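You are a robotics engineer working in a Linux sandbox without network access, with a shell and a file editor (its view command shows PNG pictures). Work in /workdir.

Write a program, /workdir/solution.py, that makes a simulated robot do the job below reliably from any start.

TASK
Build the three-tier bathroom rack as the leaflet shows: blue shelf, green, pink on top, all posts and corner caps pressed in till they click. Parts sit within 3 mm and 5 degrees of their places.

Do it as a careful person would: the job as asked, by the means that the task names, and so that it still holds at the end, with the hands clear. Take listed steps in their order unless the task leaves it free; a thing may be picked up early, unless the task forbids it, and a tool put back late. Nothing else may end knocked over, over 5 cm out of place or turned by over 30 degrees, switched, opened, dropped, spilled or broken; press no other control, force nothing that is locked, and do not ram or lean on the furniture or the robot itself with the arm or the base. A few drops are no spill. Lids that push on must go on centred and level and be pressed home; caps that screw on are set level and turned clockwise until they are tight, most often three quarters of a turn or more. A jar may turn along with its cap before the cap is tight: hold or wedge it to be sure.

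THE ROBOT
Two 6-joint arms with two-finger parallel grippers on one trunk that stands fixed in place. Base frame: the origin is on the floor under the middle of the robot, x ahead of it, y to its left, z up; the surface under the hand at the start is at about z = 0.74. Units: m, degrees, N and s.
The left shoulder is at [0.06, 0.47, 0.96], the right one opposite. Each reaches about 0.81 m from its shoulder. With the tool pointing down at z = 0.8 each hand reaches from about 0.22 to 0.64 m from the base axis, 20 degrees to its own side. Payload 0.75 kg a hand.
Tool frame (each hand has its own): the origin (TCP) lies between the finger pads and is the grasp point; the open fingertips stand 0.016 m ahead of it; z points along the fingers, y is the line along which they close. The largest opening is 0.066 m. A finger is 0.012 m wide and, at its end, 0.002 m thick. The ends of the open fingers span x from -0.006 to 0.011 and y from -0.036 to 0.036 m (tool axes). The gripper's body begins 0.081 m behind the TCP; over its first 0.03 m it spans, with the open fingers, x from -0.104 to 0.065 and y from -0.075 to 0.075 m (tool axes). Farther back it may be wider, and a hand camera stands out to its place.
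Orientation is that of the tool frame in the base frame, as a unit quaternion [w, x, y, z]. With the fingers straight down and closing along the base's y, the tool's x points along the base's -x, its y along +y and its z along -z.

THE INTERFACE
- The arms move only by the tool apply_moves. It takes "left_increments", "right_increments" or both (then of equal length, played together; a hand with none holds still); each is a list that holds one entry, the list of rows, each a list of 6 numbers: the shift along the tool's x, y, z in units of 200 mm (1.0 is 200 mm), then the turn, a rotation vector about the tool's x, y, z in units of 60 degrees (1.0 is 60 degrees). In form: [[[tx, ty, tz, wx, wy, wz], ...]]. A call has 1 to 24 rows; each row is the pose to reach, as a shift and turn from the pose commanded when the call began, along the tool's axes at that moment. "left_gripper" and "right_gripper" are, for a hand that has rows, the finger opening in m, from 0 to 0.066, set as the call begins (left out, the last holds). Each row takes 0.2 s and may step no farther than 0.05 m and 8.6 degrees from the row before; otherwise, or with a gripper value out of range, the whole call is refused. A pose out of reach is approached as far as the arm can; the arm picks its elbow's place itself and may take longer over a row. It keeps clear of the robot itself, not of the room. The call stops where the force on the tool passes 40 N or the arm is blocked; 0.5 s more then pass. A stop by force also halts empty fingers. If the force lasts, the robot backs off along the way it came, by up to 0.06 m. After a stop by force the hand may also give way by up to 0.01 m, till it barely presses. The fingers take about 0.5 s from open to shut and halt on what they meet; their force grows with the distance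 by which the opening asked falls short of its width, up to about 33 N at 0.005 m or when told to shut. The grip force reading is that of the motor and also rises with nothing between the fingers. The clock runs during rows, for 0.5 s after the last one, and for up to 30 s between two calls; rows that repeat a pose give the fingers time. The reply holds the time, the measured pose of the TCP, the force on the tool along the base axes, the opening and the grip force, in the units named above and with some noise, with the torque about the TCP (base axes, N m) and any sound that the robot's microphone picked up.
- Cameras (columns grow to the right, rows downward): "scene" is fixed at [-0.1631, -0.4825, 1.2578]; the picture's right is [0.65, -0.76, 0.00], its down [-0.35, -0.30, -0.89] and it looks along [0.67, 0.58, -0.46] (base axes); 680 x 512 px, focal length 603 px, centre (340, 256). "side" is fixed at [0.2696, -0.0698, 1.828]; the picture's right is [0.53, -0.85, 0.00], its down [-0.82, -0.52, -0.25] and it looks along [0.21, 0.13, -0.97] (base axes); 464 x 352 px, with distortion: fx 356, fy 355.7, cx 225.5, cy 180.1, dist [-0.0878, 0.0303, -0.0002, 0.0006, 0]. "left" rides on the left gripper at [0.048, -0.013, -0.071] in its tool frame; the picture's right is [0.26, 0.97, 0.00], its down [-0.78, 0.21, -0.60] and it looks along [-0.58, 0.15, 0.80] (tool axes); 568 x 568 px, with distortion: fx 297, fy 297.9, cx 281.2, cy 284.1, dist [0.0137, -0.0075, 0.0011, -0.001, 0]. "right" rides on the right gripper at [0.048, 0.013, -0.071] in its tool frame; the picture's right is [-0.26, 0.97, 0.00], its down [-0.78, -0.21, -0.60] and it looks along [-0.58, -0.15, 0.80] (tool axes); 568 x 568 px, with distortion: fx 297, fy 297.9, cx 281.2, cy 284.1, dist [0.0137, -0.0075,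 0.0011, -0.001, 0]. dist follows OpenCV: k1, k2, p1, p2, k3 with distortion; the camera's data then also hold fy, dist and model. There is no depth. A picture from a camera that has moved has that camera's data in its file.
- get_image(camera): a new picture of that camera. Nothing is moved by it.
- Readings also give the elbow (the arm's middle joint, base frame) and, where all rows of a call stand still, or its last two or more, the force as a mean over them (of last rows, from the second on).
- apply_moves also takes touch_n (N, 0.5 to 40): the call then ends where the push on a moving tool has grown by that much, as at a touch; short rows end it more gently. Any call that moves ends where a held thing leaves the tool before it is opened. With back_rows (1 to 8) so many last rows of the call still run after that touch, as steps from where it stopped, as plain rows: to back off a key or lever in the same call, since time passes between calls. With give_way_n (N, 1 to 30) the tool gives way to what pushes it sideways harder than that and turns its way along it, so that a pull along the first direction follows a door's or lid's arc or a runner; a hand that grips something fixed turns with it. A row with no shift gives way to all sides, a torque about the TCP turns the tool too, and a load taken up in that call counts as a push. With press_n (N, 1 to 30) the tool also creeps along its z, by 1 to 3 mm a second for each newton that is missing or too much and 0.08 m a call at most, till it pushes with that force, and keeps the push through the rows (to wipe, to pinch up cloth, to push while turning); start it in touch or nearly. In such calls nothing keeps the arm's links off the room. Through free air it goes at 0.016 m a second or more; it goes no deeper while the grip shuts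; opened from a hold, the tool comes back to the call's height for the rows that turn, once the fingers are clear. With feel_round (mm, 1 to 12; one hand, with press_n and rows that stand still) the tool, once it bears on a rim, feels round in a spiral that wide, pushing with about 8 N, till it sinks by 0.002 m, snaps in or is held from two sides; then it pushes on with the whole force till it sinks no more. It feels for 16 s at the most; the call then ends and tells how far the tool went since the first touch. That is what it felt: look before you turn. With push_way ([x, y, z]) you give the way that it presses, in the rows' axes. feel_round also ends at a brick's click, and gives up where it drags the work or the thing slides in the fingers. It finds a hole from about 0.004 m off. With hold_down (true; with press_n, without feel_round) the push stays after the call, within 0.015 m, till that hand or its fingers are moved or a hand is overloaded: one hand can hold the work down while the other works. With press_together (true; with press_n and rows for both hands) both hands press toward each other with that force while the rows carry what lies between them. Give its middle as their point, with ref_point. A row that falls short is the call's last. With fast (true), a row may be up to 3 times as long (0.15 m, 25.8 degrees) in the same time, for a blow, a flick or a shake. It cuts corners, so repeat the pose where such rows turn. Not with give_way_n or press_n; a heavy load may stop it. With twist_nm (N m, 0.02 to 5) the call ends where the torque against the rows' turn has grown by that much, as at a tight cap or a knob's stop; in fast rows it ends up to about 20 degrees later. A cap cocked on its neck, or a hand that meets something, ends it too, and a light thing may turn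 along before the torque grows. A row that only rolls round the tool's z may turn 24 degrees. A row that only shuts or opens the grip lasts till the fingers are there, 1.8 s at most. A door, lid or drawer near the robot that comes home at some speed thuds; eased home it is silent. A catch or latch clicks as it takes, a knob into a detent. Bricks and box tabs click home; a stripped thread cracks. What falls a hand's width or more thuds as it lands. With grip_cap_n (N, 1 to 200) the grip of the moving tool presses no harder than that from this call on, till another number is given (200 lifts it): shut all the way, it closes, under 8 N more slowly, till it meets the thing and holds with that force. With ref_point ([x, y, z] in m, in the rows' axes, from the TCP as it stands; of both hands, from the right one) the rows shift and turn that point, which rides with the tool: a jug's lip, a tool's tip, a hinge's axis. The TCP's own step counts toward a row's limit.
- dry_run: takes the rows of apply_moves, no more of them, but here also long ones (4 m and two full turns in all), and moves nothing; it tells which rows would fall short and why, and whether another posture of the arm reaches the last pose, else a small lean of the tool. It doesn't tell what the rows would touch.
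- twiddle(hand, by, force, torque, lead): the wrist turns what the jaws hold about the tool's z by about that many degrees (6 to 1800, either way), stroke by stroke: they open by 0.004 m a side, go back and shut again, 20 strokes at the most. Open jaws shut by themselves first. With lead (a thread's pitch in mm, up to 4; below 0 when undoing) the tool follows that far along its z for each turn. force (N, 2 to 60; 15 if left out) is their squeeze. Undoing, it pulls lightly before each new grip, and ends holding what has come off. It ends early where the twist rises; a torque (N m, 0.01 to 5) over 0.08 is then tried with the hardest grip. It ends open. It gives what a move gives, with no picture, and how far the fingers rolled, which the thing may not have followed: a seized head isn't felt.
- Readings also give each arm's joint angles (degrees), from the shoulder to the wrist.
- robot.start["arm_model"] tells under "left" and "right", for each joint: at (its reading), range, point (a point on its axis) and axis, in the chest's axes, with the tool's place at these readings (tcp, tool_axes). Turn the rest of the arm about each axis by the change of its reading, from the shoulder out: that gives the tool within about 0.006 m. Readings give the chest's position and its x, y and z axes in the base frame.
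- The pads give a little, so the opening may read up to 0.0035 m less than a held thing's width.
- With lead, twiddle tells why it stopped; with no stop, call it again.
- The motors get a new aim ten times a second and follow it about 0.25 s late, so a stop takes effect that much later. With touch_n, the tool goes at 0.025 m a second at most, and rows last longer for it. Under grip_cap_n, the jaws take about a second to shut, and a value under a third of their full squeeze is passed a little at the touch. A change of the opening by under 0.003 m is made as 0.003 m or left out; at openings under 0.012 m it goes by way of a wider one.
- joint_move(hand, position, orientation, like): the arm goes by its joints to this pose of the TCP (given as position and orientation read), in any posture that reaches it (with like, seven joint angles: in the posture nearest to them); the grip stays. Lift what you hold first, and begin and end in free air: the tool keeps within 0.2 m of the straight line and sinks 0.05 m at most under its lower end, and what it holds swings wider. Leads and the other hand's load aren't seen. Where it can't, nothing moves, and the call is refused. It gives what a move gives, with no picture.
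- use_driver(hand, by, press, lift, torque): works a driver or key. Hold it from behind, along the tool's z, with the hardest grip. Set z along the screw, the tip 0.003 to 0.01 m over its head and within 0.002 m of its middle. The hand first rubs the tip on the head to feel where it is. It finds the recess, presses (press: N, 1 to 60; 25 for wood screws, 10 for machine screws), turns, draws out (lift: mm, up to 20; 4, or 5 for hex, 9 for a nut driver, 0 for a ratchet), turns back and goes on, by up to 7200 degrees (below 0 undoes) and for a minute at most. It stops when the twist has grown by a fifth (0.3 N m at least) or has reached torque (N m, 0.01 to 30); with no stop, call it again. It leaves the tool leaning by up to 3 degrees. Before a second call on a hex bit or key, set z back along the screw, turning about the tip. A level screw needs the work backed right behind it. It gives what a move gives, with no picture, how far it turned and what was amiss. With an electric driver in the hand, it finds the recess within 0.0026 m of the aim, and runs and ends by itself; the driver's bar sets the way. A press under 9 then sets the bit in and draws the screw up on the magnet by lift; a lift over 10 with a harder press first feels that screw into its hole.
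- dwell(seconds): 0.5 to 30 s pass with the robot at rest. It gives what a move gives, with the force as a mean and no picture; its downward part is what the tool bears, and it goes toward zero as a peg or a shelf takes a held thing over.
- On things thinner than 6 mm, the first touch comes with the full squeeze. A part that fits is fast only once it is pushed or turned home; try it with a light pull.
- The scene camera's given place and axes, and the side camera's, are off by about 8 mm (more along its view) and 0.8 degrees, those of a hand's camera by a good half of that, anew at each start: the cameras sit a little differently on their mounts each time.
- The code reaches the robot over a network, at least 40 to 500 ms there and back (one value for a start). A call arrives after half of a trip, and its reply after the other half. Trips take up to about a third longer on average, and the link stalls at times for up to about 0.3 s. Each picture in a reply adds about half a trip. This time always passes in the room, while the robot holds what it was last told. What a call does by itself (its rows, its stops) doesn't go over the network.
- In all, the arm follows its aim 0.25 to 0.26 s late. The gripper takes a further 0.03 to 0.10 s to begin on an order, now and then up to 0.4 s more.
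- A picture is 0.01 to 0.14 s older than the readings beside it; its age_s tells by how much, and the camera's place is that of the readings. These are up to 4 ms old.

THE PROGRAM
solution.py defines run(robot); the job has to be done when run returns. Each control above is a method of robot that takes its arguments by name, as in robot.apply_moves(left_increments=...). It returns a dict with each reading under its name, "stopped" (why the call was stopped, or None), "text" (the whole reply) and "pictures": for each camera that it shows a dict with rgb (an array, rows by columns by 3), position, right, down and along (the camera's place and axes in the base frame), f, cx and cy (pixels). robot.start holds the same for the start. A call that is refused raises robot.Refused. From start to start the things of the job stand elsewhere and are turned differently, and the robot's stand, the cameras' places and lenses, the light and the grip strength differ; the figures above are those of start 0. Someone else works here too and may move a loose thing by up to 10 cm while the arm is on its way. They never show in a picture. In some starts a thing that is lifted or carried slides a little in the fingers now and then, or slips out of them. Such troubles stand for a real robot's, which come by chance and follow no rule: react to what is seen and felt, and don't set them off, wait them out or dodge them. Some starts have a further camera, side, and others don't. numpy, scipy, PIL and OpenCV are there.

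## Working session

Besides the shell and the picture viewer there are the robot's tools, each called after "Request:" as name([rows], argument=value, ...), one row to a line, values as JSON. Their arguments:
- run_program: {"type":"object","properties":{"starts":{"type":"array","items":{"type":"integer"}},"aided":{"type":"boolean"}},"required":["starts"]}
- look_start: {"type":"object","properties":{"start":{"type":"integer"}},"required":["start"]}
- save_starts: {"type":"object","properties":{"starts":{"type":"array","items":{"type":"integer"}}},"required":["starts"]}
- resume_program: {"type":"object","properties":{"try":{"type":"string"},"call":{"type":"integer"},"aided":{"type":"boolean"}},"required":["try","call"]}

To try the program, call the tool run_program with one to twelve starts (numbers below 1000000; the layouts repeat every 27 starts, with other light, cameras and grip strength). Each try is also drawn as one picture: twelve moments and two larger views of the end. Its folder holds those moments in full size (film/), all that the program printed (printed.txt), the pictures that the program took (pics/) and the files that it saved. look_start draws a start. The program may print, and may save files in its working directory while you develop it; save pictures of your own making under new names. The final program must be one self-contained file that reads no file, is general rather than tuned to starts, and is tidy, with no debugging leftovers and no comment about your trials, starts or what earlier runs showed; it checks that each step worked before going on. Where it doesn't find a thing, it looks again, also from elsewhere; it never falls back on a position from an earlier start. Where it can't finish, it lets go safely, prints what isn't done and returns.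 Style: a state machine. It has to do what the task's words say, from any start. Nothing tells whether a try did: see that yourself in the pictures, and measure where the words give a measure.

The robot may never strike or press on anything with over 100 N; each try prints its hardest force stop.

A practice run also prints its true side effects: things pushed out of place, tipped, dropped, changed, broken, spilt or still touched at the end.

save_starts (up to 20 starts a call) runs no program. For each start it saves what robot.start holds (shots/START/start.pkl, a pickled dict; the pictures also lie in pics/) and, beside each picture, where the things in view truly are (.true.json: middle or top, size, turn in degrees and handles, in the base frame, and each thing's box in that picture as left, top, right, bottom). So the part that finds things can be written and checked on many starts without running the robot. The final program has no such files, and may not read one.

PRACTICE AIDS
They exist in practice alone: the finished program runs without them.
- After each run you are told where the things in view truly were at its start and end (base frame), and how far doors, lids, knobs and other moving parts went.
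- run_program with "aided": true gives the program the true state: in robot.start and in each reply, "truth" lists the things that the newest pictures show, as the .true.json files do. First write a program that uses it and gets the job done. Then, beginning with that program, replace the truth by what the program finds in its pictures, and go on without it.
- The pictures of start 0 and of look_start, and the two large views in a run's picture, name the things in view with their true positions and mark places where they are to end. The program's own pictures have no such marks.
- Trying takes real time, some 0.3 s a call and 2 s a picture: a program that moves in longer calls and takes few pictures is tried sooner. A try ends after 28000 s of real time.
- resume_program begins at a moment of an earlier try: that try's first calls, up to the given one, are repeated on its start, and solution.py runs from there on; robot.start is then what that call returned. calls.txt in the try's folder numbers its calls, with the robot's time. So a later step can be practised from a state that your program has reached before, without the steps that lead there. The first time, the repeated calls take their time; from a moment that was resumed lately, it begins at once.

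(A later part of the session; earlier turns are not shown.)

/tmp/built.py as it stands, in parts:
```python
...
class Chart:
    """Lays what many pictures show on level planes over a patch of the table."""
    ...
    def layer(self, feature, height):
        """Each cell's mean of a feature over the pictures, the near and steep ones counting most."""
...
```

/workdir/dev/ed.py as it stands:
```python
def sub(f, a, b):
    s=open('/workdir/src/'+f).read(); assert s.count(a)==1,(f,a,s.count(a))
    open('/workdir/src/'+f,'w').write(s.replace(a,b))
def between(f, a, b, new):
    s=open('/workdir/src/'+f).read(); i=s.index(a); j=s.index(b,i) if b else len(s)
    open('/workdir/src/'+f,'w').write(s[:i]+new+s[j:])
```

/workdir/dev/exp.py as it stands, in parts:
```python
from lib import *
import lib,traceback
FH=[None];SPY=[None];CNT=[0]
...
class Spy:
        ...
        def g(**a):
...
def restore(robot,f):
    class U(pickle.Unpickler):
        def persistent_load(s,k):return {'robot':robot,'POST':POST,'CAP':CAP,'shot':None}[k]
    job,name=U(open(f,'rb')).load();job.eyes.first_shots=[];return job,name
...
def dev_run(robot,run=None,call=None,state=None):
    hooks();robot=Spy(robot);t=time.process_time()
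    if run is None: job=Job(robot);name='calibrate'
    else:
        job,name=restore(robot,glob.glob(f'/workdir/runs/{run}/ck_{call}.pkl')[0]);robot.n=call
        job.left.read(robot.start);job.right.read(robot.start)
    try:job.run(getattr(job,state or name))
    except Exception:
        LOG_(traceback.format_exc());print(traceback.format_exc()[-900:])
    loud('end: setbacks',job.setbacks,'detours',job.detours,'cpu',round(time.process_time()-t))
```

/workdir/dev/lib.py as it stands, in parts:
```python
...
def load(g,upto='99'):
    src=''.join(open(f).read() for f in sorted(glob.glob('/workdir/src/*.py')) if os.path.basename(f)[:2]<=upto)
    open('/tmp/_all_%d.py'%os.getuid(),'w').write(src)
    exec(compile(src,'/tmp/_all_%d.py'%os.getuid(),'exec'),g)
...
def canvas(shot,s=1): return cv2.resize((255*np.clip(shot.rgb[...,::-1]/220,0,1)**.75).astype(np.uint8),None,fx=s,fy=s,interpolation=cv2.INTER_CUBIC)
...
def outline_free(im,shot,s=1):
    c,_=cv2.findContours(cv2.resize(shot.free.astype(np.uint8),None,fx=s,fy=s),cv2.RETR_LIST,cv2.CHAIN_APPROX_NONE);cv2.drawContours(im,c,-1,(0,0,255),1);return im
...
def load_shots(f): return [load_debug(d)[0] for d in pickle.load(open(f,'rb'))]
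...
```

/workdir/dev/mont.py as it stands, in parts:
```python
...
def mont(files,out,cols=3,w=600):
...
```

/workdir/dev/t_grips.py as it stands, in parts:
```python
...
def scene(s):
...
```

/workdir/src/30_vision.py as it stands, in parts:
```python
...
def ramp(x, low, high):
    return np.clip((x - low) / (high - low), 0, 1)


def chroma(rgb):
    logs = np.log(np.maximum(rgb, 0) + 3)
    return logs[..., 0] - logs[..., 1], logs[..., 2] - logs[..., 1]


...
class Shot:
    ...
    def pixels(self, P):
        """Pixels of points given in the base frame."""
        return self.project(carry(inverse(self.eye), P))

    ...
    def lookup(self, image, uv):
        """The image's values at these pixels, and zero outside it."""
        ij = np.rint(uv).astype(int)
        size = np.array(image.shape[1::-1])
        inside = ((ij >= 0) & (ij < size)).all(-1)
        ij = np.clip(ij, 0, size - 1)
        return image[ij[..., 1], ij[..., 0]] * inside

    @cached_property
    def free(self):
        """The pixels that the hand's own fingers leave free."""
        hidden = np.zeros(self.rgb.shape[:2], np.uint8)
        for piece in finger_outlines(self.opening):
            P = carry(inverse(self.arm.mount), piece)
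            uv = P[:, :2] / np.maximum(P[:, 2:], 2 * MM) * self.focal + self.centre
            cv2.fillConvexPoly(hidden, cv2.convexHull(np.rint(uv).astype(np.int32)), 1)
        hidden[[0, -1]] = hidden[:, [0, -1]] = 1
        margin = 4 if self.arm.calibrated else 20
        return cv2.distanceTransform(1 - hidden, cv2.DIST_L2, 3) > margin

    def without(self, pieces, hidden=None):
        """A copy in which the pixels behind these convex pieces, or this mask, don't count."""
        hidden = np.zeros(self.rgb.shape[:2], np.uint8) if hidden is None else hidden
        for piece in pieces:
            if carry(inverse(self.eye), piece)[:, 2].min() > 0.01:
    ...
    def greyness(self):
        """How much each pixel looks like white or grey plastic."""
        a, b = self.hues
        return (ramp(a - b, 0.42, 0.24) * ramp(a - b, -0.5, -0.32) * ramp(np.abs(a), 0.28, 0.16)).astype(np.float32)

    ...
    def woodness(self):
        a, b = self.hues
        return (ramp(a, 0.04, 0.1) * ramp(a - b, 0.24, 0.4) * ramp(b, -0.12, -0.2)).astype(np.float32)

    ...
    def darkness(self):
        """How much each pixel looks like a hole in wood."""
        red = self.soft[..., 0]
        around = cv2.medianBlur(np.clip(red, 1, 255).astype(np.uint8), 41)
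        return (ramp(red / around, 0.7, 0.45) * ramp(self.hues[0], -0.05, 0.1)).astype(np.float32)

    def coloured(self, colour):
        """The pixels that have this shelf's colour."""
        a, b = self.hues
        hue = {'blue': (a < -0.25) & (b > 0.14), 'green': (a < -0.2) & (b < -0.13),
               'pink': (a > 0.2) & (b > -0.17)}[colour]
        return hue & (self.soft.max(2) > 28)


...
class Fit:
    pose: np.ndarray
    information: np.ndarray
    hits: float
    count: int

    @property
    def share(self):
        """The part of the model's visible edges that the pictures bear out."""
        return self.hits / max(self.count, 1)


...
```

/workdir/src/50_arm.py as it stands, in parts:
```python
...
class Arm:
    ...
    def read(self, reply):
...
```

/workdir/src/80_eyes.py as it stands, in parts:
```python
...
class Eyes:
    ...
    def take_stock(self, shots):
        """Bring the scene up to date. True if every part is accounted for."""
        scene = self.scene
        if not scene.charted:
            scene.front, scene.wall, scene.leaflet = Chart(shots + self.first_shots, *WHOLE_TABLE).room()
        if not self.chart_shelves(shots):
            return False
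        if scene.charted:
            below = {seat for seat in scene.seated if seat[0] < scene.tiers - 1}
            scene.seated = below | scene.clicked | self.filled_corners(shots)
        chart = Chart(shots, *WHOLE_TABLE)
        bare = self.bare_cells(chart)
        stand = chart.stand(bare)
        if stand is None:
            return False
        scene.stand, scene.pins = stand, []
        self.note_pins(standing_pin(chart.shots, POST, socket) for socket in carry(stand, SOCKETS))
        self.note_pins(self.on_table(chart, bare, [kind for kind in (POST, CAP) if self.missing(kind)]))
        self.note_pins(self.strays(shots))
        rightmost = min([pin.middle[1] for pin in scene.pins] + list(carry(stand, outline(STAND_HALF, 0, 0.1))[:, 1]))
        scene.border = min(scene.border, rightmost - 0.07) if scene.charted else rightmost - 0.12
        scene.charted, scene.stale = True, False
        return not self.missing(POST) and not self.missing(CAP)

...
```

```bash
cd /workdir/runs; ls -d 029*; tail -8 029_start29/log.txt | cut -c1-200; tail -3 029_start29/calls.txt | cut -c1-200; cat 029_start29/printed.txt | tail; free -m; nproc; dmesg 2>/dev/null | tail -5; for d in 029_start3[046] 029_start44; do echo $d; ls $d 2>/dev/null | wc -l; tail -2 $d/log.txt 2>/dev/null | cut -c1-150; done; ps aux --sort=-rss | head -5 | cut -c1-170; cat /sys/fs/cgroup/memory.events /sys/fs/cgroup/memory.max 2>/dev/null
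```

```text
029_start28
029_start29
029_start30
029_start34
029_start35
029_start36
029_start37
029_start44
    lying cap [ 0.34 -0.33  0.75] 0.88 0.79 2
    lying cap [ 0.31 -0.13  0.75] 0.87 0.84 3
    lying cap [ 0.63 -0.23  0.75] 0.82 0.91 3
    lying cap [ 0.35 -0.18  0.75] 0.8 0.83 3
== choose_site #99 t 230 tiers 1 seated 0 clicked 0 loose 12
   place blue [0.34 0.17] 90.0 0
== clear_place #99 t 230 tiers 1 seated 0 clicked 0 loose 12
== move_shelf #99 t 230 tiers 1 seated 0 clicked 0 loose 12
98 230.3 s apply_moves
99 230.5 s get_image
100 244.2 s apply_moves
               total        used        free      shared  buff/cache   available
Mem:            3984         321        3516          13         373        3663
Swap:              0           0           0
2
029_start30
7
== survey #67 t 154 tiers 1 seated 0 clicked 0 loose 0
  shots 104 16
029_start34
7
== survey #67 t 164 tiers 1 seated 0 clicked 0 loose 0
  shots 106 16
029_start36
7
== survey #67 t 162 tiers 1 seated 0 clicked 0 loose 0
  shots 102 16
029_start44
7
== survey #69 t 189 tiers 1 seated 0 clicked 0 loose 0
  shots 104 16
USER       PID %CPU %MEM    VSZ   RSS TTY      STAT START   TIME COMMAND
root         1  0.3  0.3  66316 14068 ?        S<Ll 02:05   2:21 /process_api --firecracker-init --addr 0.0.0.0:2024 --max-ws-buffer-size 32768 --block-local-connections 
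agent     7847  0.0  0.1   7112  4208 ?        R    13:41   0:00 ps aux --sort=-rss
agent     7816  0.0  0.0   6144  3400 ?        S    13:41   0:00 bash /dev/fd/3
```

```bash
cd /workdir/dev; python stats.py 029_start28 029_start35 029_start37
```

```text
029_start28 minshare shelfb0.29#1 heldb0.56#3 tierb0.73#19 takep0.67#15 heldg0.6#33 tierg0.71#44 heldp0.56#56 tierp0.66#71 | rim ['seat_pin#250:6.8mm/23N'] first<=1.0 | press 22 22 18 17 16 20 24 18 12 19 22! 25 18 ['True -0.024'] | shelves [1.4, 2.1] Fmax 25
029_start35 minshare shelfb0.33#1 heldb0.72#4 takep0.69#40 tierb0.72#19 heldg0.63#31 tierg0.69#52 pickc0.68#53 heldp0.67#58 gaugec0.71#68 tierp0.73#69 | rim ['seat_pin#289:6.5mm/23N', 'seat_pin#595:5.0mm/7N'] first<=2.0 | press 20 19 19 22! 14 19 21! 20 15 24 19 ['True 0.9683'] | shelves [2.1, 1.6] Fmax 29
029_start37 minshare tierb0.73#19 heldg0.66#28 tierg0.72#34 heldp0.64#60 gaugec0.74#72 tierp0.67#65 | rim ['seat_pin#311:4.1mm/4N'] first<=1.9 | press 16 17 18 19 17 21! 28 22! 24 17 17 18 20 ['True 0.0780', 'True 0.6477'] | shelves [1.5, 0.6] Fmax 29
```

```bash
cd /workdir/dev; python - <<'E'
from ed import *
sub('30_vision.py','''    @cached_property
    def soft(self):
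        return cv2.GaussianBlur(self.rgb, (0, 0), 1.0)

    @cached_property
    def hues(self):
        return chroma(self.soft)

''','''    @property
    def soft(self):
        return cv2.GaussianBlur(self.rgb, (0, 0), 1.0)

''')
s=open('../src/30_vision.py').read()
s=s.replace('a, b = self.hues\n        hue =','soft = self.soft\n        a, b = chroma(soft)\n        hue =').replace('hue & (self.soft.max(2) > 28)','hue & (soft.max(2) > 28)')
s=s.replace('a, b = self.hues','a, b = chroma(self.soft)')
s=s.replace('@cached_property\n    def woodness','@property\n    def woodness').replace('@cached_property\n    def darkness','@property\n    def darkness')
s=s.replace('''        red = self.soft[..., 0]
        around = cv2.medianBlur(np.clip(red, 1, 255).astype(np.uint8), 41)
        return (ramp(red / around, 0.7, 0.45) * ramp(self.hues[0], -0.05, 0.1)).astype(np.float32)''','''        soft = self.soft
        around = cv2.medianBlur(np.clip(soft[..., 0], 1, 255).astype(np.uint8), 41)
        return ramp(soft[..., 0] / around, 0.7, 0.45) * ramp(chroma(soft)[0], -0.05, 0.1)''')
s=s.replace("return (ramp(a, 0.04, 0.1) * ramp(a - b, 0.24, 0.4) * ramp(b, -0.12, -0.2)).astype(np.float32)","return ramp(a, 0.04, 0.1) * ramp(a - b, 0.24, 0.4) * ramp(b, -0.12, -0.2)")
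open('../src/30_vision.py','w').write(s)
sub('80_eyes.py','''        scene.charted, scene.stale = True, False
''','''        scene.charted, scene.stale, self.first_shots = True, False, []
''')
s=open('exp.py').read().replace("'cpu',round(time.process_time()-t))","'cpu',round(time.process_time()-t),'MB',resource.getrusage(0).ru_maxrss//1024)").replace('import lib,traceback','import lib,traceback,resource');open('exp.py','w').write(s)
E
grep -n hues ../src/*.py; cat > t_stock.py <<'E'
from exp import *
import resource
d=sys.argv[1];lib.LOG_=lambda *a:print(*a) if len(sys.argv)>3 else 0
n=int(sys.argv[2]);cks=sorted(int(f.split('_')[-1][:-4]) for f in glob.glob(d+'/ck_*'));ck=max(c for c in cks if c<n)
J,_=restore(None,f'{d}/ck_{ck}.pkl');shots=load_shots(f'{d}/shots_{n}.pkl')
J.eyes.first_shots=[]if J.scene.charted else load_shots(f'{d}/shots_{n}.pkl')+load_shots(f'{d}/shots_{n}.pkl')
t=time.time();print(J.eyes.take_stock(shots),time.time()-t,resource.getrusage(0).ru_maxrss//1024,'MB')
E
python t_stock.py ../runs/029_start30 104; for s in 34:106 36:102 44:104; do python t_stock.py ../runs/029_start${s%:*} ${s#*:}; done; grep -A12 "== seat_pin #595" ../runs/029_start35/log.txt | grep -v slid | cut -c1-160
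```

```text
False 9.851738452911377 428 MB
True 9.320185661315918 428 MB
True 9.590665578842163 428 MB
True 9.60958194732666 430 MB
== seat_pin #595 t 1461 tiers 3 seated 9 clicked 9 loose 2
  [66 #598] gauge l cap share 0.81 hits 58 moved(tool) [ 0.73  0.51 -1.15] [ 0.02 -0.37  0.01] in tool [ 3.    0.51 17.91]
  [67 #598] tier l pink share 0.76 hits 249 moved(tool) [ 0.58  1.08 -0.33] [ 0.02  0.01 -0.24] in tool [79.58 82.16 56.6 ]
  above [-0.62  0.06 17.55] [ 0.61  0.71 -0.03] [-2.  -0.3 -4.4]
  feel_in 0.008 [ 0.62  0.09 13.02] [ 16.5 -11.6   7.1]
  [68 #608] gauge l cap share 0.71 hits 53 moved(tool) [ 0.02 -0.01  0.08] [ 0.08  0.71 -0.01] in tool [ 3.02  0.49 17.99]
  [69 #608] tier l pink share 0.73 hits 251 moved(tool) [ 0.07 -0.03 -0.47] [0.02 0.   0.04] in tool [78.86 82.68 59.96]
  above [ 0.48 -0.01 19.05] [-0.22  0.14  0.18] [-2.   1.5  1.2]
  feel_in 0.008 [0.5  0.43 7.24] [ 17.7 -12.4   5.9]
  feel_in 0 [ 0.1  -0.07  3.51] [15.3 -9.8  6. ]
    press 6.0 F [ 15.8 -10.5  11.3] sunk 0.2 tip [-0.14  0.07 -0.19] 0
```

```bash
cd /workdir/dev; python t_stock.py ../runs/029_start30 104 v | tail -22; python - <<'E'
import json
for t in json.load(open('/workdir/shots/3/pics/000_scene.true.json'))['things']:
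    if 'post' not in t['name'] or 'stand' in t['name']:print(t['name'],t['centre'],t['yaw'])
E
```

```text
    standing 0.8 0.97 4
    standing 0.92 0.96 4
    standing 0.04 0.04 3
    standing 0.83 0.97 4
    standing 0.94 0.94 2
    standing 0.0 0.0 4
    standing 0.85 0.97 4
    standing 0.89 0.97 4
    standing 0.0 0.0 4
    standing 0.63 0.82 4
    standing 0.77 0.97 4
    standing 0.01 0.24 4
    lying cap [ 0.45 -0.2   0.75] 0.86 0.91 3
    lying cap [ 0.58 -0.2   0.75] 0.86 0.9 3
    lying cap [ 0.4  -0.16  0.75] 0.77 0.98 3
    lying cap [ 0.51 -0.49  0.75] 0.63 0.56 1
    lying cap [ 0.56 -0.49  0.75] 0.55 0.44 1
    lying cap [ 0.58 -0.44  0.75] 0.49 0.29 2
    lying cap [ 0.51 -0.51  0.75] 0.49 0.46 1
    lying cap [ 0.51 -0.56  0.75] 0.47 0.4 1
    lying cap [ 0.51 -0.54  0.75] 0.47 0.55 1
False 10.548333883285522 442 MB
blue shelf [0.496, 0.214, 0.761] 146.0
green shelf [0.378, 0.482, 0.757] 98.0
pink shelf [0.658, 0.533, 0.757] 44.0
corner cap [0.393, -0.167, 0.751] -49.0
corner cap [0.577, -0.206, 0.751] 72.0
corner cap [0.308, -0.023, 0.751] 82.0
corner cap [0.449, -0.211, 0.751] -32.0
post stand [0.491, -0.088, 0.751] -89.0
```

```bash
cd /workdir/dev; cat > t_tmp.py <<'E'
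from exp import *
lib.LOG_=lambda *a:0
d='../runs/029_start30';J,_=restore(None,f'{d}/ck_67.pkl');shots=load_shots(f'{d}/shots_104.pkl');J.eyes.take_stock(shots);sc=J.scene
print(sc.front,sc.wall,sc.leaflet[[0,-1]],sc.border)
P=np.array([.308,-.023,.751]);ims=[]
for s in shots:
    uv=s.pixels(P)
    if (uv>0).all() and (uv<568).all():
        im=outline_free(canvas(s),s);cv2.circle(im,tuple(uv.astype(int)),30,(0,255,0),1);ims.append(im)
ch=Chart(shots,*WHOLE_TABLE);g=ch.layer('greyness',TABLE+.01)[::-1,::-1]
ims=ims[:5]+[cv2.cvtColor(np.uint8(255*np.clip(g[:,350:],0,1)),cv2.COLOR_GRAY2BGR)]
mont(ims,'/tmp/m.png',3,500)
E
python t_tmp.py
```

```text
0.2560000000000001 0.4840000000000009 [[ 0.68 -0.04  0.74]
 [ 0.67  0.38  0.74]] -0.3232874637233748
```

View /tmp/m.png

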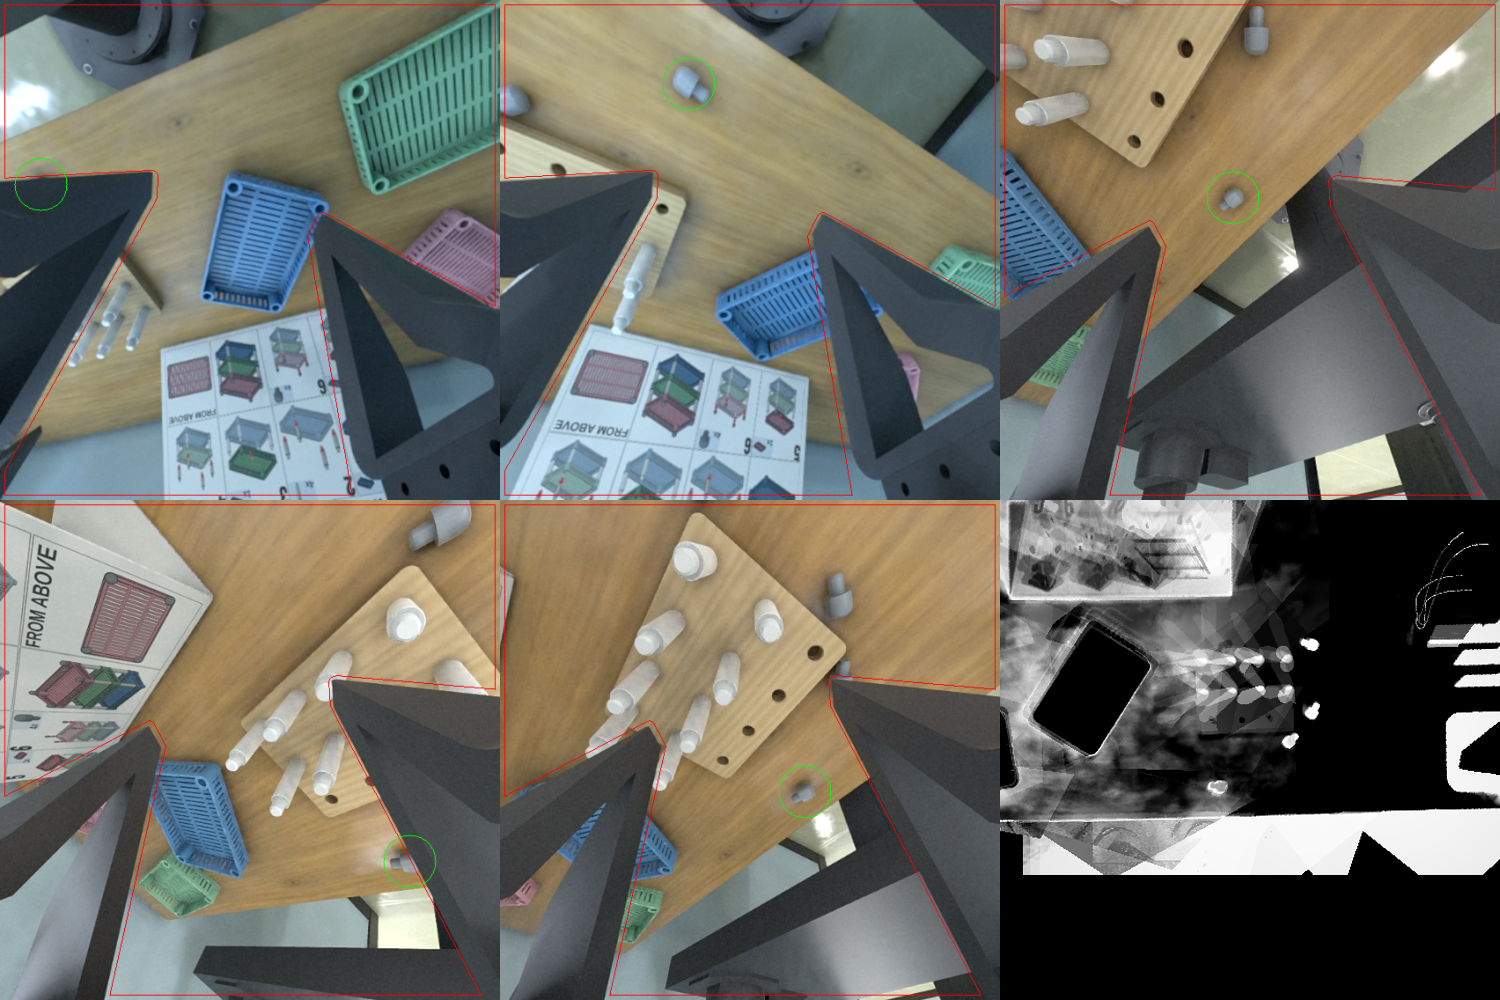

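```bash
cd /workdir/dev; ls; wc -l ../src/*.py 2>/dev/null || wc -l src/*.py; ls ../runs | tail -20
```

```text
__pycache__
base0.py
base1.py
build.py
colstat.py
crop.py
dev_solution.py
ed.py
errfit.py
errfit2.py
exp.py
fing.py
fing2.py
fitshelf.py
kin0.py
lay.py
lib.py
meas.py
mkscenes.py
mont.py
stats.py
summ.py
t_24.py
t_cal.py
t_cal2.py
t_capv.py
t_dbg.py
t_far.py
t_grey.py
t_grips.py
t_hand.py
t_hue.py
t_hyst.py
t_hyst2.py
t_layers.py
t_leaf.py
t_look.py
t_map.py
t_mock.py
t_ortho.py
t_pin.py
t_plan.py
t_site.py
t_slide.py
t_stock.py
t_tmp.py
tau.py
vis0.py
    17 ../src/00_header.py
   100 ../src/10_geometry.py
    92 ../src/20_parts.py
   359 ../src/30_vision.py
    85 ../src/40_chain.py
    41 ../src/45_hand.py
   214 ../src/50_arm.py
    65 ../src/55_calibration.py
   176 ../src/60_space.py
   110 ../src/65_grips.py
    83 ../src/70_scene.py
   133 ../src/72_chart.py
   449 ../src/75_hands.py
   221 ../src/80_eyes.py
   223 ../src/85_plans.py
   188 ../src/90_job.py
  2556 total
025_start12
025_start15
025_start24
025_start5
026_start0
026_start5
027_start24
027_start6
028_start15
028_start18
028_start21
028_start4
029_start28
029_start29
029_start30
029_start34
029_start35
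029_start36
029_start37
029_start44
```

```bash
cd /workdir; ls; cat src/00_header.py src/30_vision.py 2>/dev/null || cat dev/src/00_header.py dev/src/30_vision.py
```

```text
dev
pics
runs
shots
solution.py
src
start0
v
"""Build the three-tier bathroom rack with two arms.

The hand cameras find the parts, and pictures of the shelves calibrate both
arms. The left hand does all the fitting, pointing straight down. The right
hand fetches the posts and caps and hands them over.
"""
import re
from copy import copy
from dataclasses import dataclass
from functools import cached_property
from itertools import product

import cv2
import numpy as np
from scipy.spatial.transform import Rotation


# ------------------------------------------------------------------ vision

WOOD = np.array([0.25, -0.51])      # log(red / green), log(blue / green)
TINT = {'blue': (-1, 0, 1.25), 'green': (-1, 1.45, -0.2), 'pink': (0.5, -1.2, 1.15)}


def ramp(x, low, high):
    return np.clip((x - low) / (high - low), 0, 1)


def chroma(rgb):
    logs = np.log(np.maximum(rgb, 0) + 3)
    return logs[..., 0] - logs[..., 1], logs[..., 2] - logs[..., 1]


def white_balance(rgb):
    """Gains that give the table in this picture its usual colour and brightness."""
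    soft = cv2.GaussianBlur(np.asarray(rgb, np.float32), (0, 0), 1.5)
    a, b = chroma(soft)
    wood = (a > 0.1) & (b < -0.33) & (soft[..., 0] > 45)
    if wood.mean() < 0.03:
        return np.ones(3, np.float32)
    return (90 * np.exp([WOOD[0], 0, WOOD[1]]) / np.median(soft[wood], 0)).astype(np.float32)


def sample(image, uv):
    uv = np.asarray(uv, np.float32)
    return cv2.remap(image, uv[..., 0], uv[..., 1], cv2.INTER_CUBIC, borderMode=cv2.BORDER_REPLICATE)


class Shot:
    """A hand camera's picture, with the arm's joints as it was taken."""

    def __init__(self, arm, picture):
        self.arm, self.q, self.opening = arm, arm.q.copy(), arm.opening
        self.rgb = np.asarray(picture['rgb'], np.float32) * arm.gains
        self.focal = np.array([picture['f'], picture.get('fy', picture['f'])], float)
        self.centre = np.array([picture['cx'], picture['cy']], float)
        self.dist = np.asarray(picture.get('dist', np.zeros(5)), float)
        self.relocate()

    def relocate(self):
        """Take the camera's place from the arm's calibration as it stands."""
        self.tool = self.arm.pose_at(self.q)
        self.eye = self.tool @ self.arm.mount

    def project(self, P):
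        """Pixels of points given in the camera's frame."""
        depth = np.maximum(P[..., 2], 1e-3)
        x, y = np.clip(P[..., 0] / depth, -1.7, 1.7), np.clip(P[..., 1] / depth, -1.7, 1.7)
        k1, k2, p1, p2, k3 = self.dist
        r = x * x + y * y
        g = 1 + r * (k1 + r * (k2 + r * k3))
        return np.stack([x * g + 2 * p1 * x * y + p2 * (r + 2 * x * x),
                         y * g + p1 * (r + 2 * y * y) + 2 * p2 * x * y], -1) * self.focal + self.centre

    def pixels(self, P):
        """Pixels of points given in the base frame."""
        return self.project(carry(inverse(self.eye), P))

    def on_plane(self, uv, height):
        """Where these pixels' rays meet a level plane; far off if they don't."""
        K = np.array([[self.focal[0], 0, self.centre[0]], [0, self.focal[1], self.centre[1]], [0, 0, 1]])
        flat = cv2.undistortPoints(np.asarray(uv, float).reshape(-1, 1, 2), K, self.dist)[:, 0]
        rays = np.c_[flat, np.ones(len(flat))] @ self.eye[:3, :3].T
        return self.eye[:3, 3] + rays * ((height - self.eye[2, 3]) / np.minimum(rays[:, 2], -0.05))[:, None]

    def lookup(self, image, uv):
        """The image's values at these pixels, and zero outside it."""
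        ij = np.rint(uv).astype(int)
        size = np.array(image.shape[1::-1])
        inside = ((ij >= 0) & (ij < size)).all(-1)
        ij = np.clip(ij, 0, size - 1)
        return image[ij[..., 1], ij[..., 0]] * inside

    @cached_property
    def free(self):
        """The pixels that the hand's own fingers leave free."""
        hidden = np.zeros(self.rgb.shape[:2], np.uint8)
        for piece in finger_outlines(self.opening):
            P = carry(inverse(self.arm.mount), piece)
            uv = P[:, :2] / np.maximum(P[:, 2:], 2 * MM) * self.focal + self.centre
            cv2.fillConvexPoly(hidden, cv2.convexHull(np.rint(uv).astype(np.int32)), 1)
        hidden[[0, -1]] = hidden[:, [0, -1]] = 1
        margin = 4 if self.arm.calibrated else 20
        return cv2.distanceTransform(1 - hidden, cv2.DIST_L2, 3) > margin

    def without(self, pieces, hidden=None):
        """A copy in which the pixels behind these convex pieces, or this mask, don't count."""
        hidden = np.zeros(self.rgb.shape[:2], np.uint8) if hidden is None else hidden
        for piece in pieces:
            if carry(inverse(self.eye), piece)[:, 2].min() > 0.01:
                cv2.fillConvexPoly(hidden, cv2.convexHull(np.rint(self.pixels(piece)).astype(np.int32)), 1)
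        other = copy(self)
        other.free = self.free & (cv2.dilate(hidden, np.ones((9, 9), np.uint8)) == 0)
        return other

    @property
    def soft(self):
        return cv2.GaussianBlur(self.rgb, (0, 0), 1.0)

    @cached_property
    def greyness(self):
        """How much each pixel looks like white or grey plastic."""
        a, b = chroma(self.soft)
        return (ramp(a - b, 0.42, 0.24) * ramp(a - b, -0.5, -0.32) * ramp(np.abs(a), 0.28, 0.16)).astype(np.float32)

    @property
    def woodness(self):
        a, b = chroma(self.soft)
        return ramp(a, 0.04, 0.1) * ramp(a - b, 0.24, 0.4) * ramp(b, -0.12, -0.2)

    @property
    def darkness(self):
        """How much each pixel looks like a hole in wood."""
        soft = self.soft
        around = cv2.medianBlur(np.clip(soft[..., 0], 1, 255).astype(np.uint8), 41)
        return ramp(soft[..., 0] / around, 0.7, 0.45) * ramp(chroma(soft)[0], -0.05, 0.1)

    def coloured(self, colour):
        """The pixels that have this shelf's colour."""
        soft = self.soft
        a, b = chroma(soft)
        hue = {'blue': (a < -0.25) & (b > 0.14), 'green': (a < -0.2) & (b < -0.13),
               'pink': (a > 0.2) & (b > -0.17)}[colour]
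        return hue & (soft.max(2) > 28)


@dataclass
class Marks:
    """Points of a model, each with the picture edge that it should lie on."""
    points: np.ndarray
    targets: np.ndarray
    normals: np.ndarray
    weights: np.ndarray


@dataclass
class Fit:
    pose: np.ndarray
    information: np.ndarray
    hits: float
    count: int

    @property
    def share(self):
        """The part of the model's visible edges that the pictures bear out."""
        return self.hits / max(self.count, 1)


def belief(shift, spin, axes=np.eye(3)):
    """Information matrix from standard deviations along and about some axes."""
    H = np.zeros((6, 6))
    for k, spread in ((0, shift), (3, spin)):
        H[k:k + 3, k:k + 3] = axes @ np.diag(1 / (np.ones(3) * spread) ** 2) @ axes.T
    return H


def spread_in(T, shift, spin):
    """A belief in pose T, given in mm and degrees along its own axes."""
    return belief(np.array(shift) * MM, np.array(spin) * DEG, T[:3, :3])


def fit(shots, measure, start, prior, reaches, expected=None):
    """Move a model till it lies on the pictures' edges.

    measure(shot, model pose in the camera, reach) gives the marks; prior says
    how firmly the model is held to the expected pose.
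    """
    T, expected = start, start if expected is None else expected
    for reach in reaches:
        found = [(shot, measure(shot, inverse(shot.eye) @ T, reach)) for shot in shots]
        found = [(shot, marks) for shot, marks in found if marks is not None]
        if not found:
            return Fit(T, prior, 0, 0)
        for _ in range(3):
            H, pull, hits = np.zeros((6, 6)), prior @ gap(expected, T), 0
            for shot, marks in found:
                P = carry(inverse(shot.eye) @ T, marks.points)
                error = ((marks.targets - shot.project(P)) * marks.normals).sum(1)
                across = marks.normals * shot.focal / P[:, 2:]
                slope = np.c_[across, -(across * P[:, :2]).sum(1) / P[:, 2]] @ shot.eye[:3, :3].T
                rows = np.c_[slope, np.cross(marks.points @ T[:3, :3].T, slope)]
                weights = marks.weights / (1 + (4 * error / reach) ** 2)
                H += (rows * weights[:, None]).T @ rows
                pull += rows.T @ (weights * error)
                hits += marks.weights[np.abs(error) < 0.4 * reach].sum()
            T = nudged(T, np.linalg.solve(H + prior, pull))
    return Fit(T, H, hits, sum(len(marks.points) for _, marks in found))


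def profiles(image, uv, normals, steps):
    """The image's values across each edge, averaged a little along it."""
    line = uv[:, None] + normals[:, None] * steps[None, :, None]
    along = np.c_[-normals[:, 1], normals[:, 0]][:, None]
    return sum(sample(image, line + k * along) for k in (-1, 0, 1)) / 3


def best_peaks(slopes, merit, steps, reach):
    """For each profile, where its best rise lies and how good it is."""
    peak = (slopes[:, 1:-1] >= slopes[:, 2:]) & (slopes[:, 1:-1] > slopes[:, :-2])
    merit = np.where(peak, np.maximum(merit[:, 1:-1], 0), 0)
    rows, best = np.arange(len(slopes)), (merit * np.exp(-0.5 * (steps[1:-1] / reach) ** 2)).argmax(1)
    a, b, c = (slopes[rows, best + k] for k in range(3))
    fine = 0.25 * np.clip((a - c) / np.minimum(a - 2 * b + c, -1e-6), -1, 1)
    return steps[best + 1] + fine, merit[rows, best]


def shelf_marks(colour):
    """Measures the rim, holes and floor slots of a shelf."""
    channels = {}

    def measure(shot, T, reach):
        if shot not in channels:
            channels[shot] = cv2.GaussianBlur(shot.rgb @ np.float32(TINT[colour]), (0, 0), 0.6)
        place, direction, side, width = SHELF_EDGES
        P, eye = carry(T, place), inverse(T)[:3, 3]
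        uv = shot.project(P)
        tangent = unit(shot.project(carry(T, place + direction * 1e-4)) - uv)
        normals = np.c_[-tangent[:, 1], tangent[:, 0]]
        scale = ((shot.project(carry(T, place + side * 1e-4)) - uv) * normals).sum(1) / 1e-4
        normals *= np.sign(scale)[:, None]
        seen = (P[:, 2] > 0.02) & shot.lookup(shot.free, uv) & (eye[2] > 0.02)
        seen &= np.abs(scale) * width > min(0.9 * reach, 6)
        at_top = place + (eye - place) * (place[:, 2] / (place[:, 2] - eye[2]))[:, None]
        open_floor = (np.abs(at_top[:, :2]) < SHELF_HALF - 6 * MM).all(1)
        for hole, t in product(HOLES, (0, 0.5, 1)):
            open_floor &= np.linalg.norm((place + (at_top - place) * t - hole)[:, :2], axis=1) > 14 * MM
        seen &= open_floor | (place[:, 2] > -5 * MM)
        # Where a wall's outside shows as a narrow strip, its foot would be taken for the rim.
        strip = ((uv - shot.project(carry(T, place - 0.032 * Z + 0.6 * MM * side))) * normals).sum(1)
        seen &= (width < 20 * MM) | (strip < 0.5) | (strip > 2 * reach + 2)
        if seen.sum() < 20:
            return None
        steps = np.arange(-reach - 1, reach + 1.01, 0.5)
        values = profiles(channels[shot], uv[seen], normals[seen], steps)
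        slopes = values[:, 2:] - values[:, :-2]
        offset, strength = best_peaks(slopes, slopes, steps[1:-1], reach)
        weights = np.clip(strength / max(np.percentile(strength, 70), 3), 0, 1)
        return Marks(place[seen], uv[seen] + normals[seen] * offset[:, None], normals[seen], weights)

    return measure


def silhouette(shot, T, pieces, spacing=2.0):
    """Points on the outline of convex pieces, with the normals pointing in."""
    hulls = []
    for piece in pieces:
        uv = shot.project(carry(T, piece))
        order = cv2.convexHull(uv.astype(np.float32), returnPoints=False)[:, 0]
        sides = np.roll(uv[order], -1, 0) - uv[order]
        hulls.append((piece[order], uv[order], np.linalg.norm(sides, axis=1), unit(sides[:, ::-1] * [-1, 1])))
    points, normals = [], []
    for n, (corners, _, lengths, inward) in enumerate(hulls):
        ends = np.cumsum(lengths)
        marks = np.arange(0, ends[-1], spacing)
        k = np.searchsorted(ends, marks, 'right')
        t = (1 - (ends[k] - marks) / lengths[k])[:, None]
        P = corners[k] * (1 - t) + np.roll(corners, -1, 0)[k] * t
        outside = shot.project(carry(T, P)) - 1.5 * inward[k]
        bare = np.ones(len(P), bool)
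        for _, uv, _, other in hulls[:n] + hulls[n + 1:]:
            bare &= (outside @ other.T - (uv * other).sum(1)).min(1) < -0.5
        points.append(P[bare])
        normals.append(inward[k][bare])
    return np.vstack(points), np.vstack(normals)


def pin_marks(kind):
    """Measures the outline of a post or cap."""

    def measure(shot, T, reach):
        if T[2, 3] < 0.02:
            return None
        points, normals = silhouette(shot, T, kind.pieces)
        P = carry(T, points)
        uv = shot.project(P)
        seen = (P[:, 2] > 0.02) & shot.lookup(shot.free, uv)
        if seen.sum() < 10:
            return None
        points, normals, uv = points[seen], normals[seen], uv[seen]
        steps = np.arange(-reach - 3, reach + 3.01, 0.5)
        values = profiles(shot.rgb, uv, normals, steps)
        grey = profiles(shot.greyness, uv, normals, steps)
        slopes = np.linalg.norm(values[:, 6:-4] - values[:, 4:-6], axis=2)
        inner, outer = grey[:, 10:], grey[:, :-10]
        merit = np.sqrt(slopes) * inner * (1 - 0.6 * outer)
        offset, strength = best_peaks(slopes, merit, steps[5:-5], reach)
        return Marks(points, uv + normals * offset[:, None], normals, ramp(strength, 0.8, 2.6))

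    return measure


def hull_marks(points, blob):
    """Lays the convex hull of a model's points round a blob of pixels."""
    normals = np.array([level(a)[:2] for a in np.arange(40) * np.pi / 20])
    rim = cv2.convexHull(cv2.findNonZero(blob.astype(np.uint8)))[:, 0].astype(float)
    targets = rim[(rim @ normals.T).argmax(0)] + 0.5 * normals

    def measure(shot, T, reach):
        uv = shot.project(carry(T, points))
        outmost = (uv @ normals.T).argmax(0)
        cut_off = ~shot.lookup(shot.free, uv[outmost]) | ~shot.lookup(shot.free, targets + 4 * normals)
        too_small = ((targets - uv[outmost]) * normals).sum(1) > 0
        return Marks(points[outmost], targets, normals, 1.0 * (too_small | ~cut_off))

    return measure


def blobs(mask, gap_=0, least=20):
    """The mask's connected patches, largest first, with gaps this wide bridged."""
    mask = cv2.morphologyEx(mask.astype(np.uint8), cv2.MORPH_OPEN, np.ones((2, 2), np.uint8), anchor=(0, 0))
    joined = cv2.dilate(mask, np.ones((gap_ + 1, gap_ + 1), np.uint8))
    _, labels, stats, _ = cv2.connectedComponentsWithStats(joined)
    areas = stats[1:, cv2.CC_STAT_AREA]
    return [(labels == k + 1) & (mask > 0) for k in np.argsort(-areas)[:40] if areas[k] >= least]


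def blob_middle(shot, blob, height):
    """The middle and the area of a blob, laid on a level plane."""
    rim = shot.on_plane(cv2.convexHull(cv2.findNonZero(blob.astype(np.uint8)))[:, 0], height)
    return (rim.min(0) + rim.max(0)) / 2, cv2.contourArea(rim[:, :2].astype(np.float32))


def refine_shelf(shot, colour, start, prior):
    measure = shelf_marks(colour)
    return max((fit([shot], measure, start, prior, reaches) for reaches in ((4, 3, 2, 2), (10, 7, 5, 3, 2, 2))),
               key=lambda found: found.hits)


def good_shelf(found):
    return found is not None and found.share > 0.5 and found.hits > 70


def find_shelf(shot, colour, height):
    """Look for a level shelf whose top is at about this height."""
    doubt = 1 if shot.arm.calibrated else 6
    prior = belief((0.1, 0.1, doubt * 2 * MM), (doubt * 0.5 * DEG, doubt * 0.5 * DEG, 1))
    best = None
    for blob in blobs(shot.coloured(colour) & shot.free, 6, 300)[:3]:
        middle, area = blob_middle(shot, blob, height - 0.01)
        if not 0.008 < area < 0.07 or norm(middle - shot.eye[:3, 3]) > 0.65:
            continue
        measure = hull_marks(shelf_hull(colour), blob)
        guesses = [fit([shot], measure, flat_pose(*middle[:2], height, yaw), prior, (200, 80, 40, 20, 10, 6))
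                   for yaw in np.arange(4) * np.pi / 4]
        for guess in sorted(guesses, key=lambda g: -g.hits)[:2]:
            found = refine_shelf(shot, colour, guess.pose, belief(0.01, 3 * DEG))
            # The leaflet's drawings of the shelves fail this test.
            T = found.pose
            real = T[0, 3] < FARTHEST and angle_between(T[:3, 2], Z) < (3 + doubt) * DEG and abs(
                T[2, 3] - height) < (3 + 5 * doubt) * MM
            if real and (best is None or found.hits > best.hits):
                best = found
        if good_shelf(best):
            return best
    return None
```

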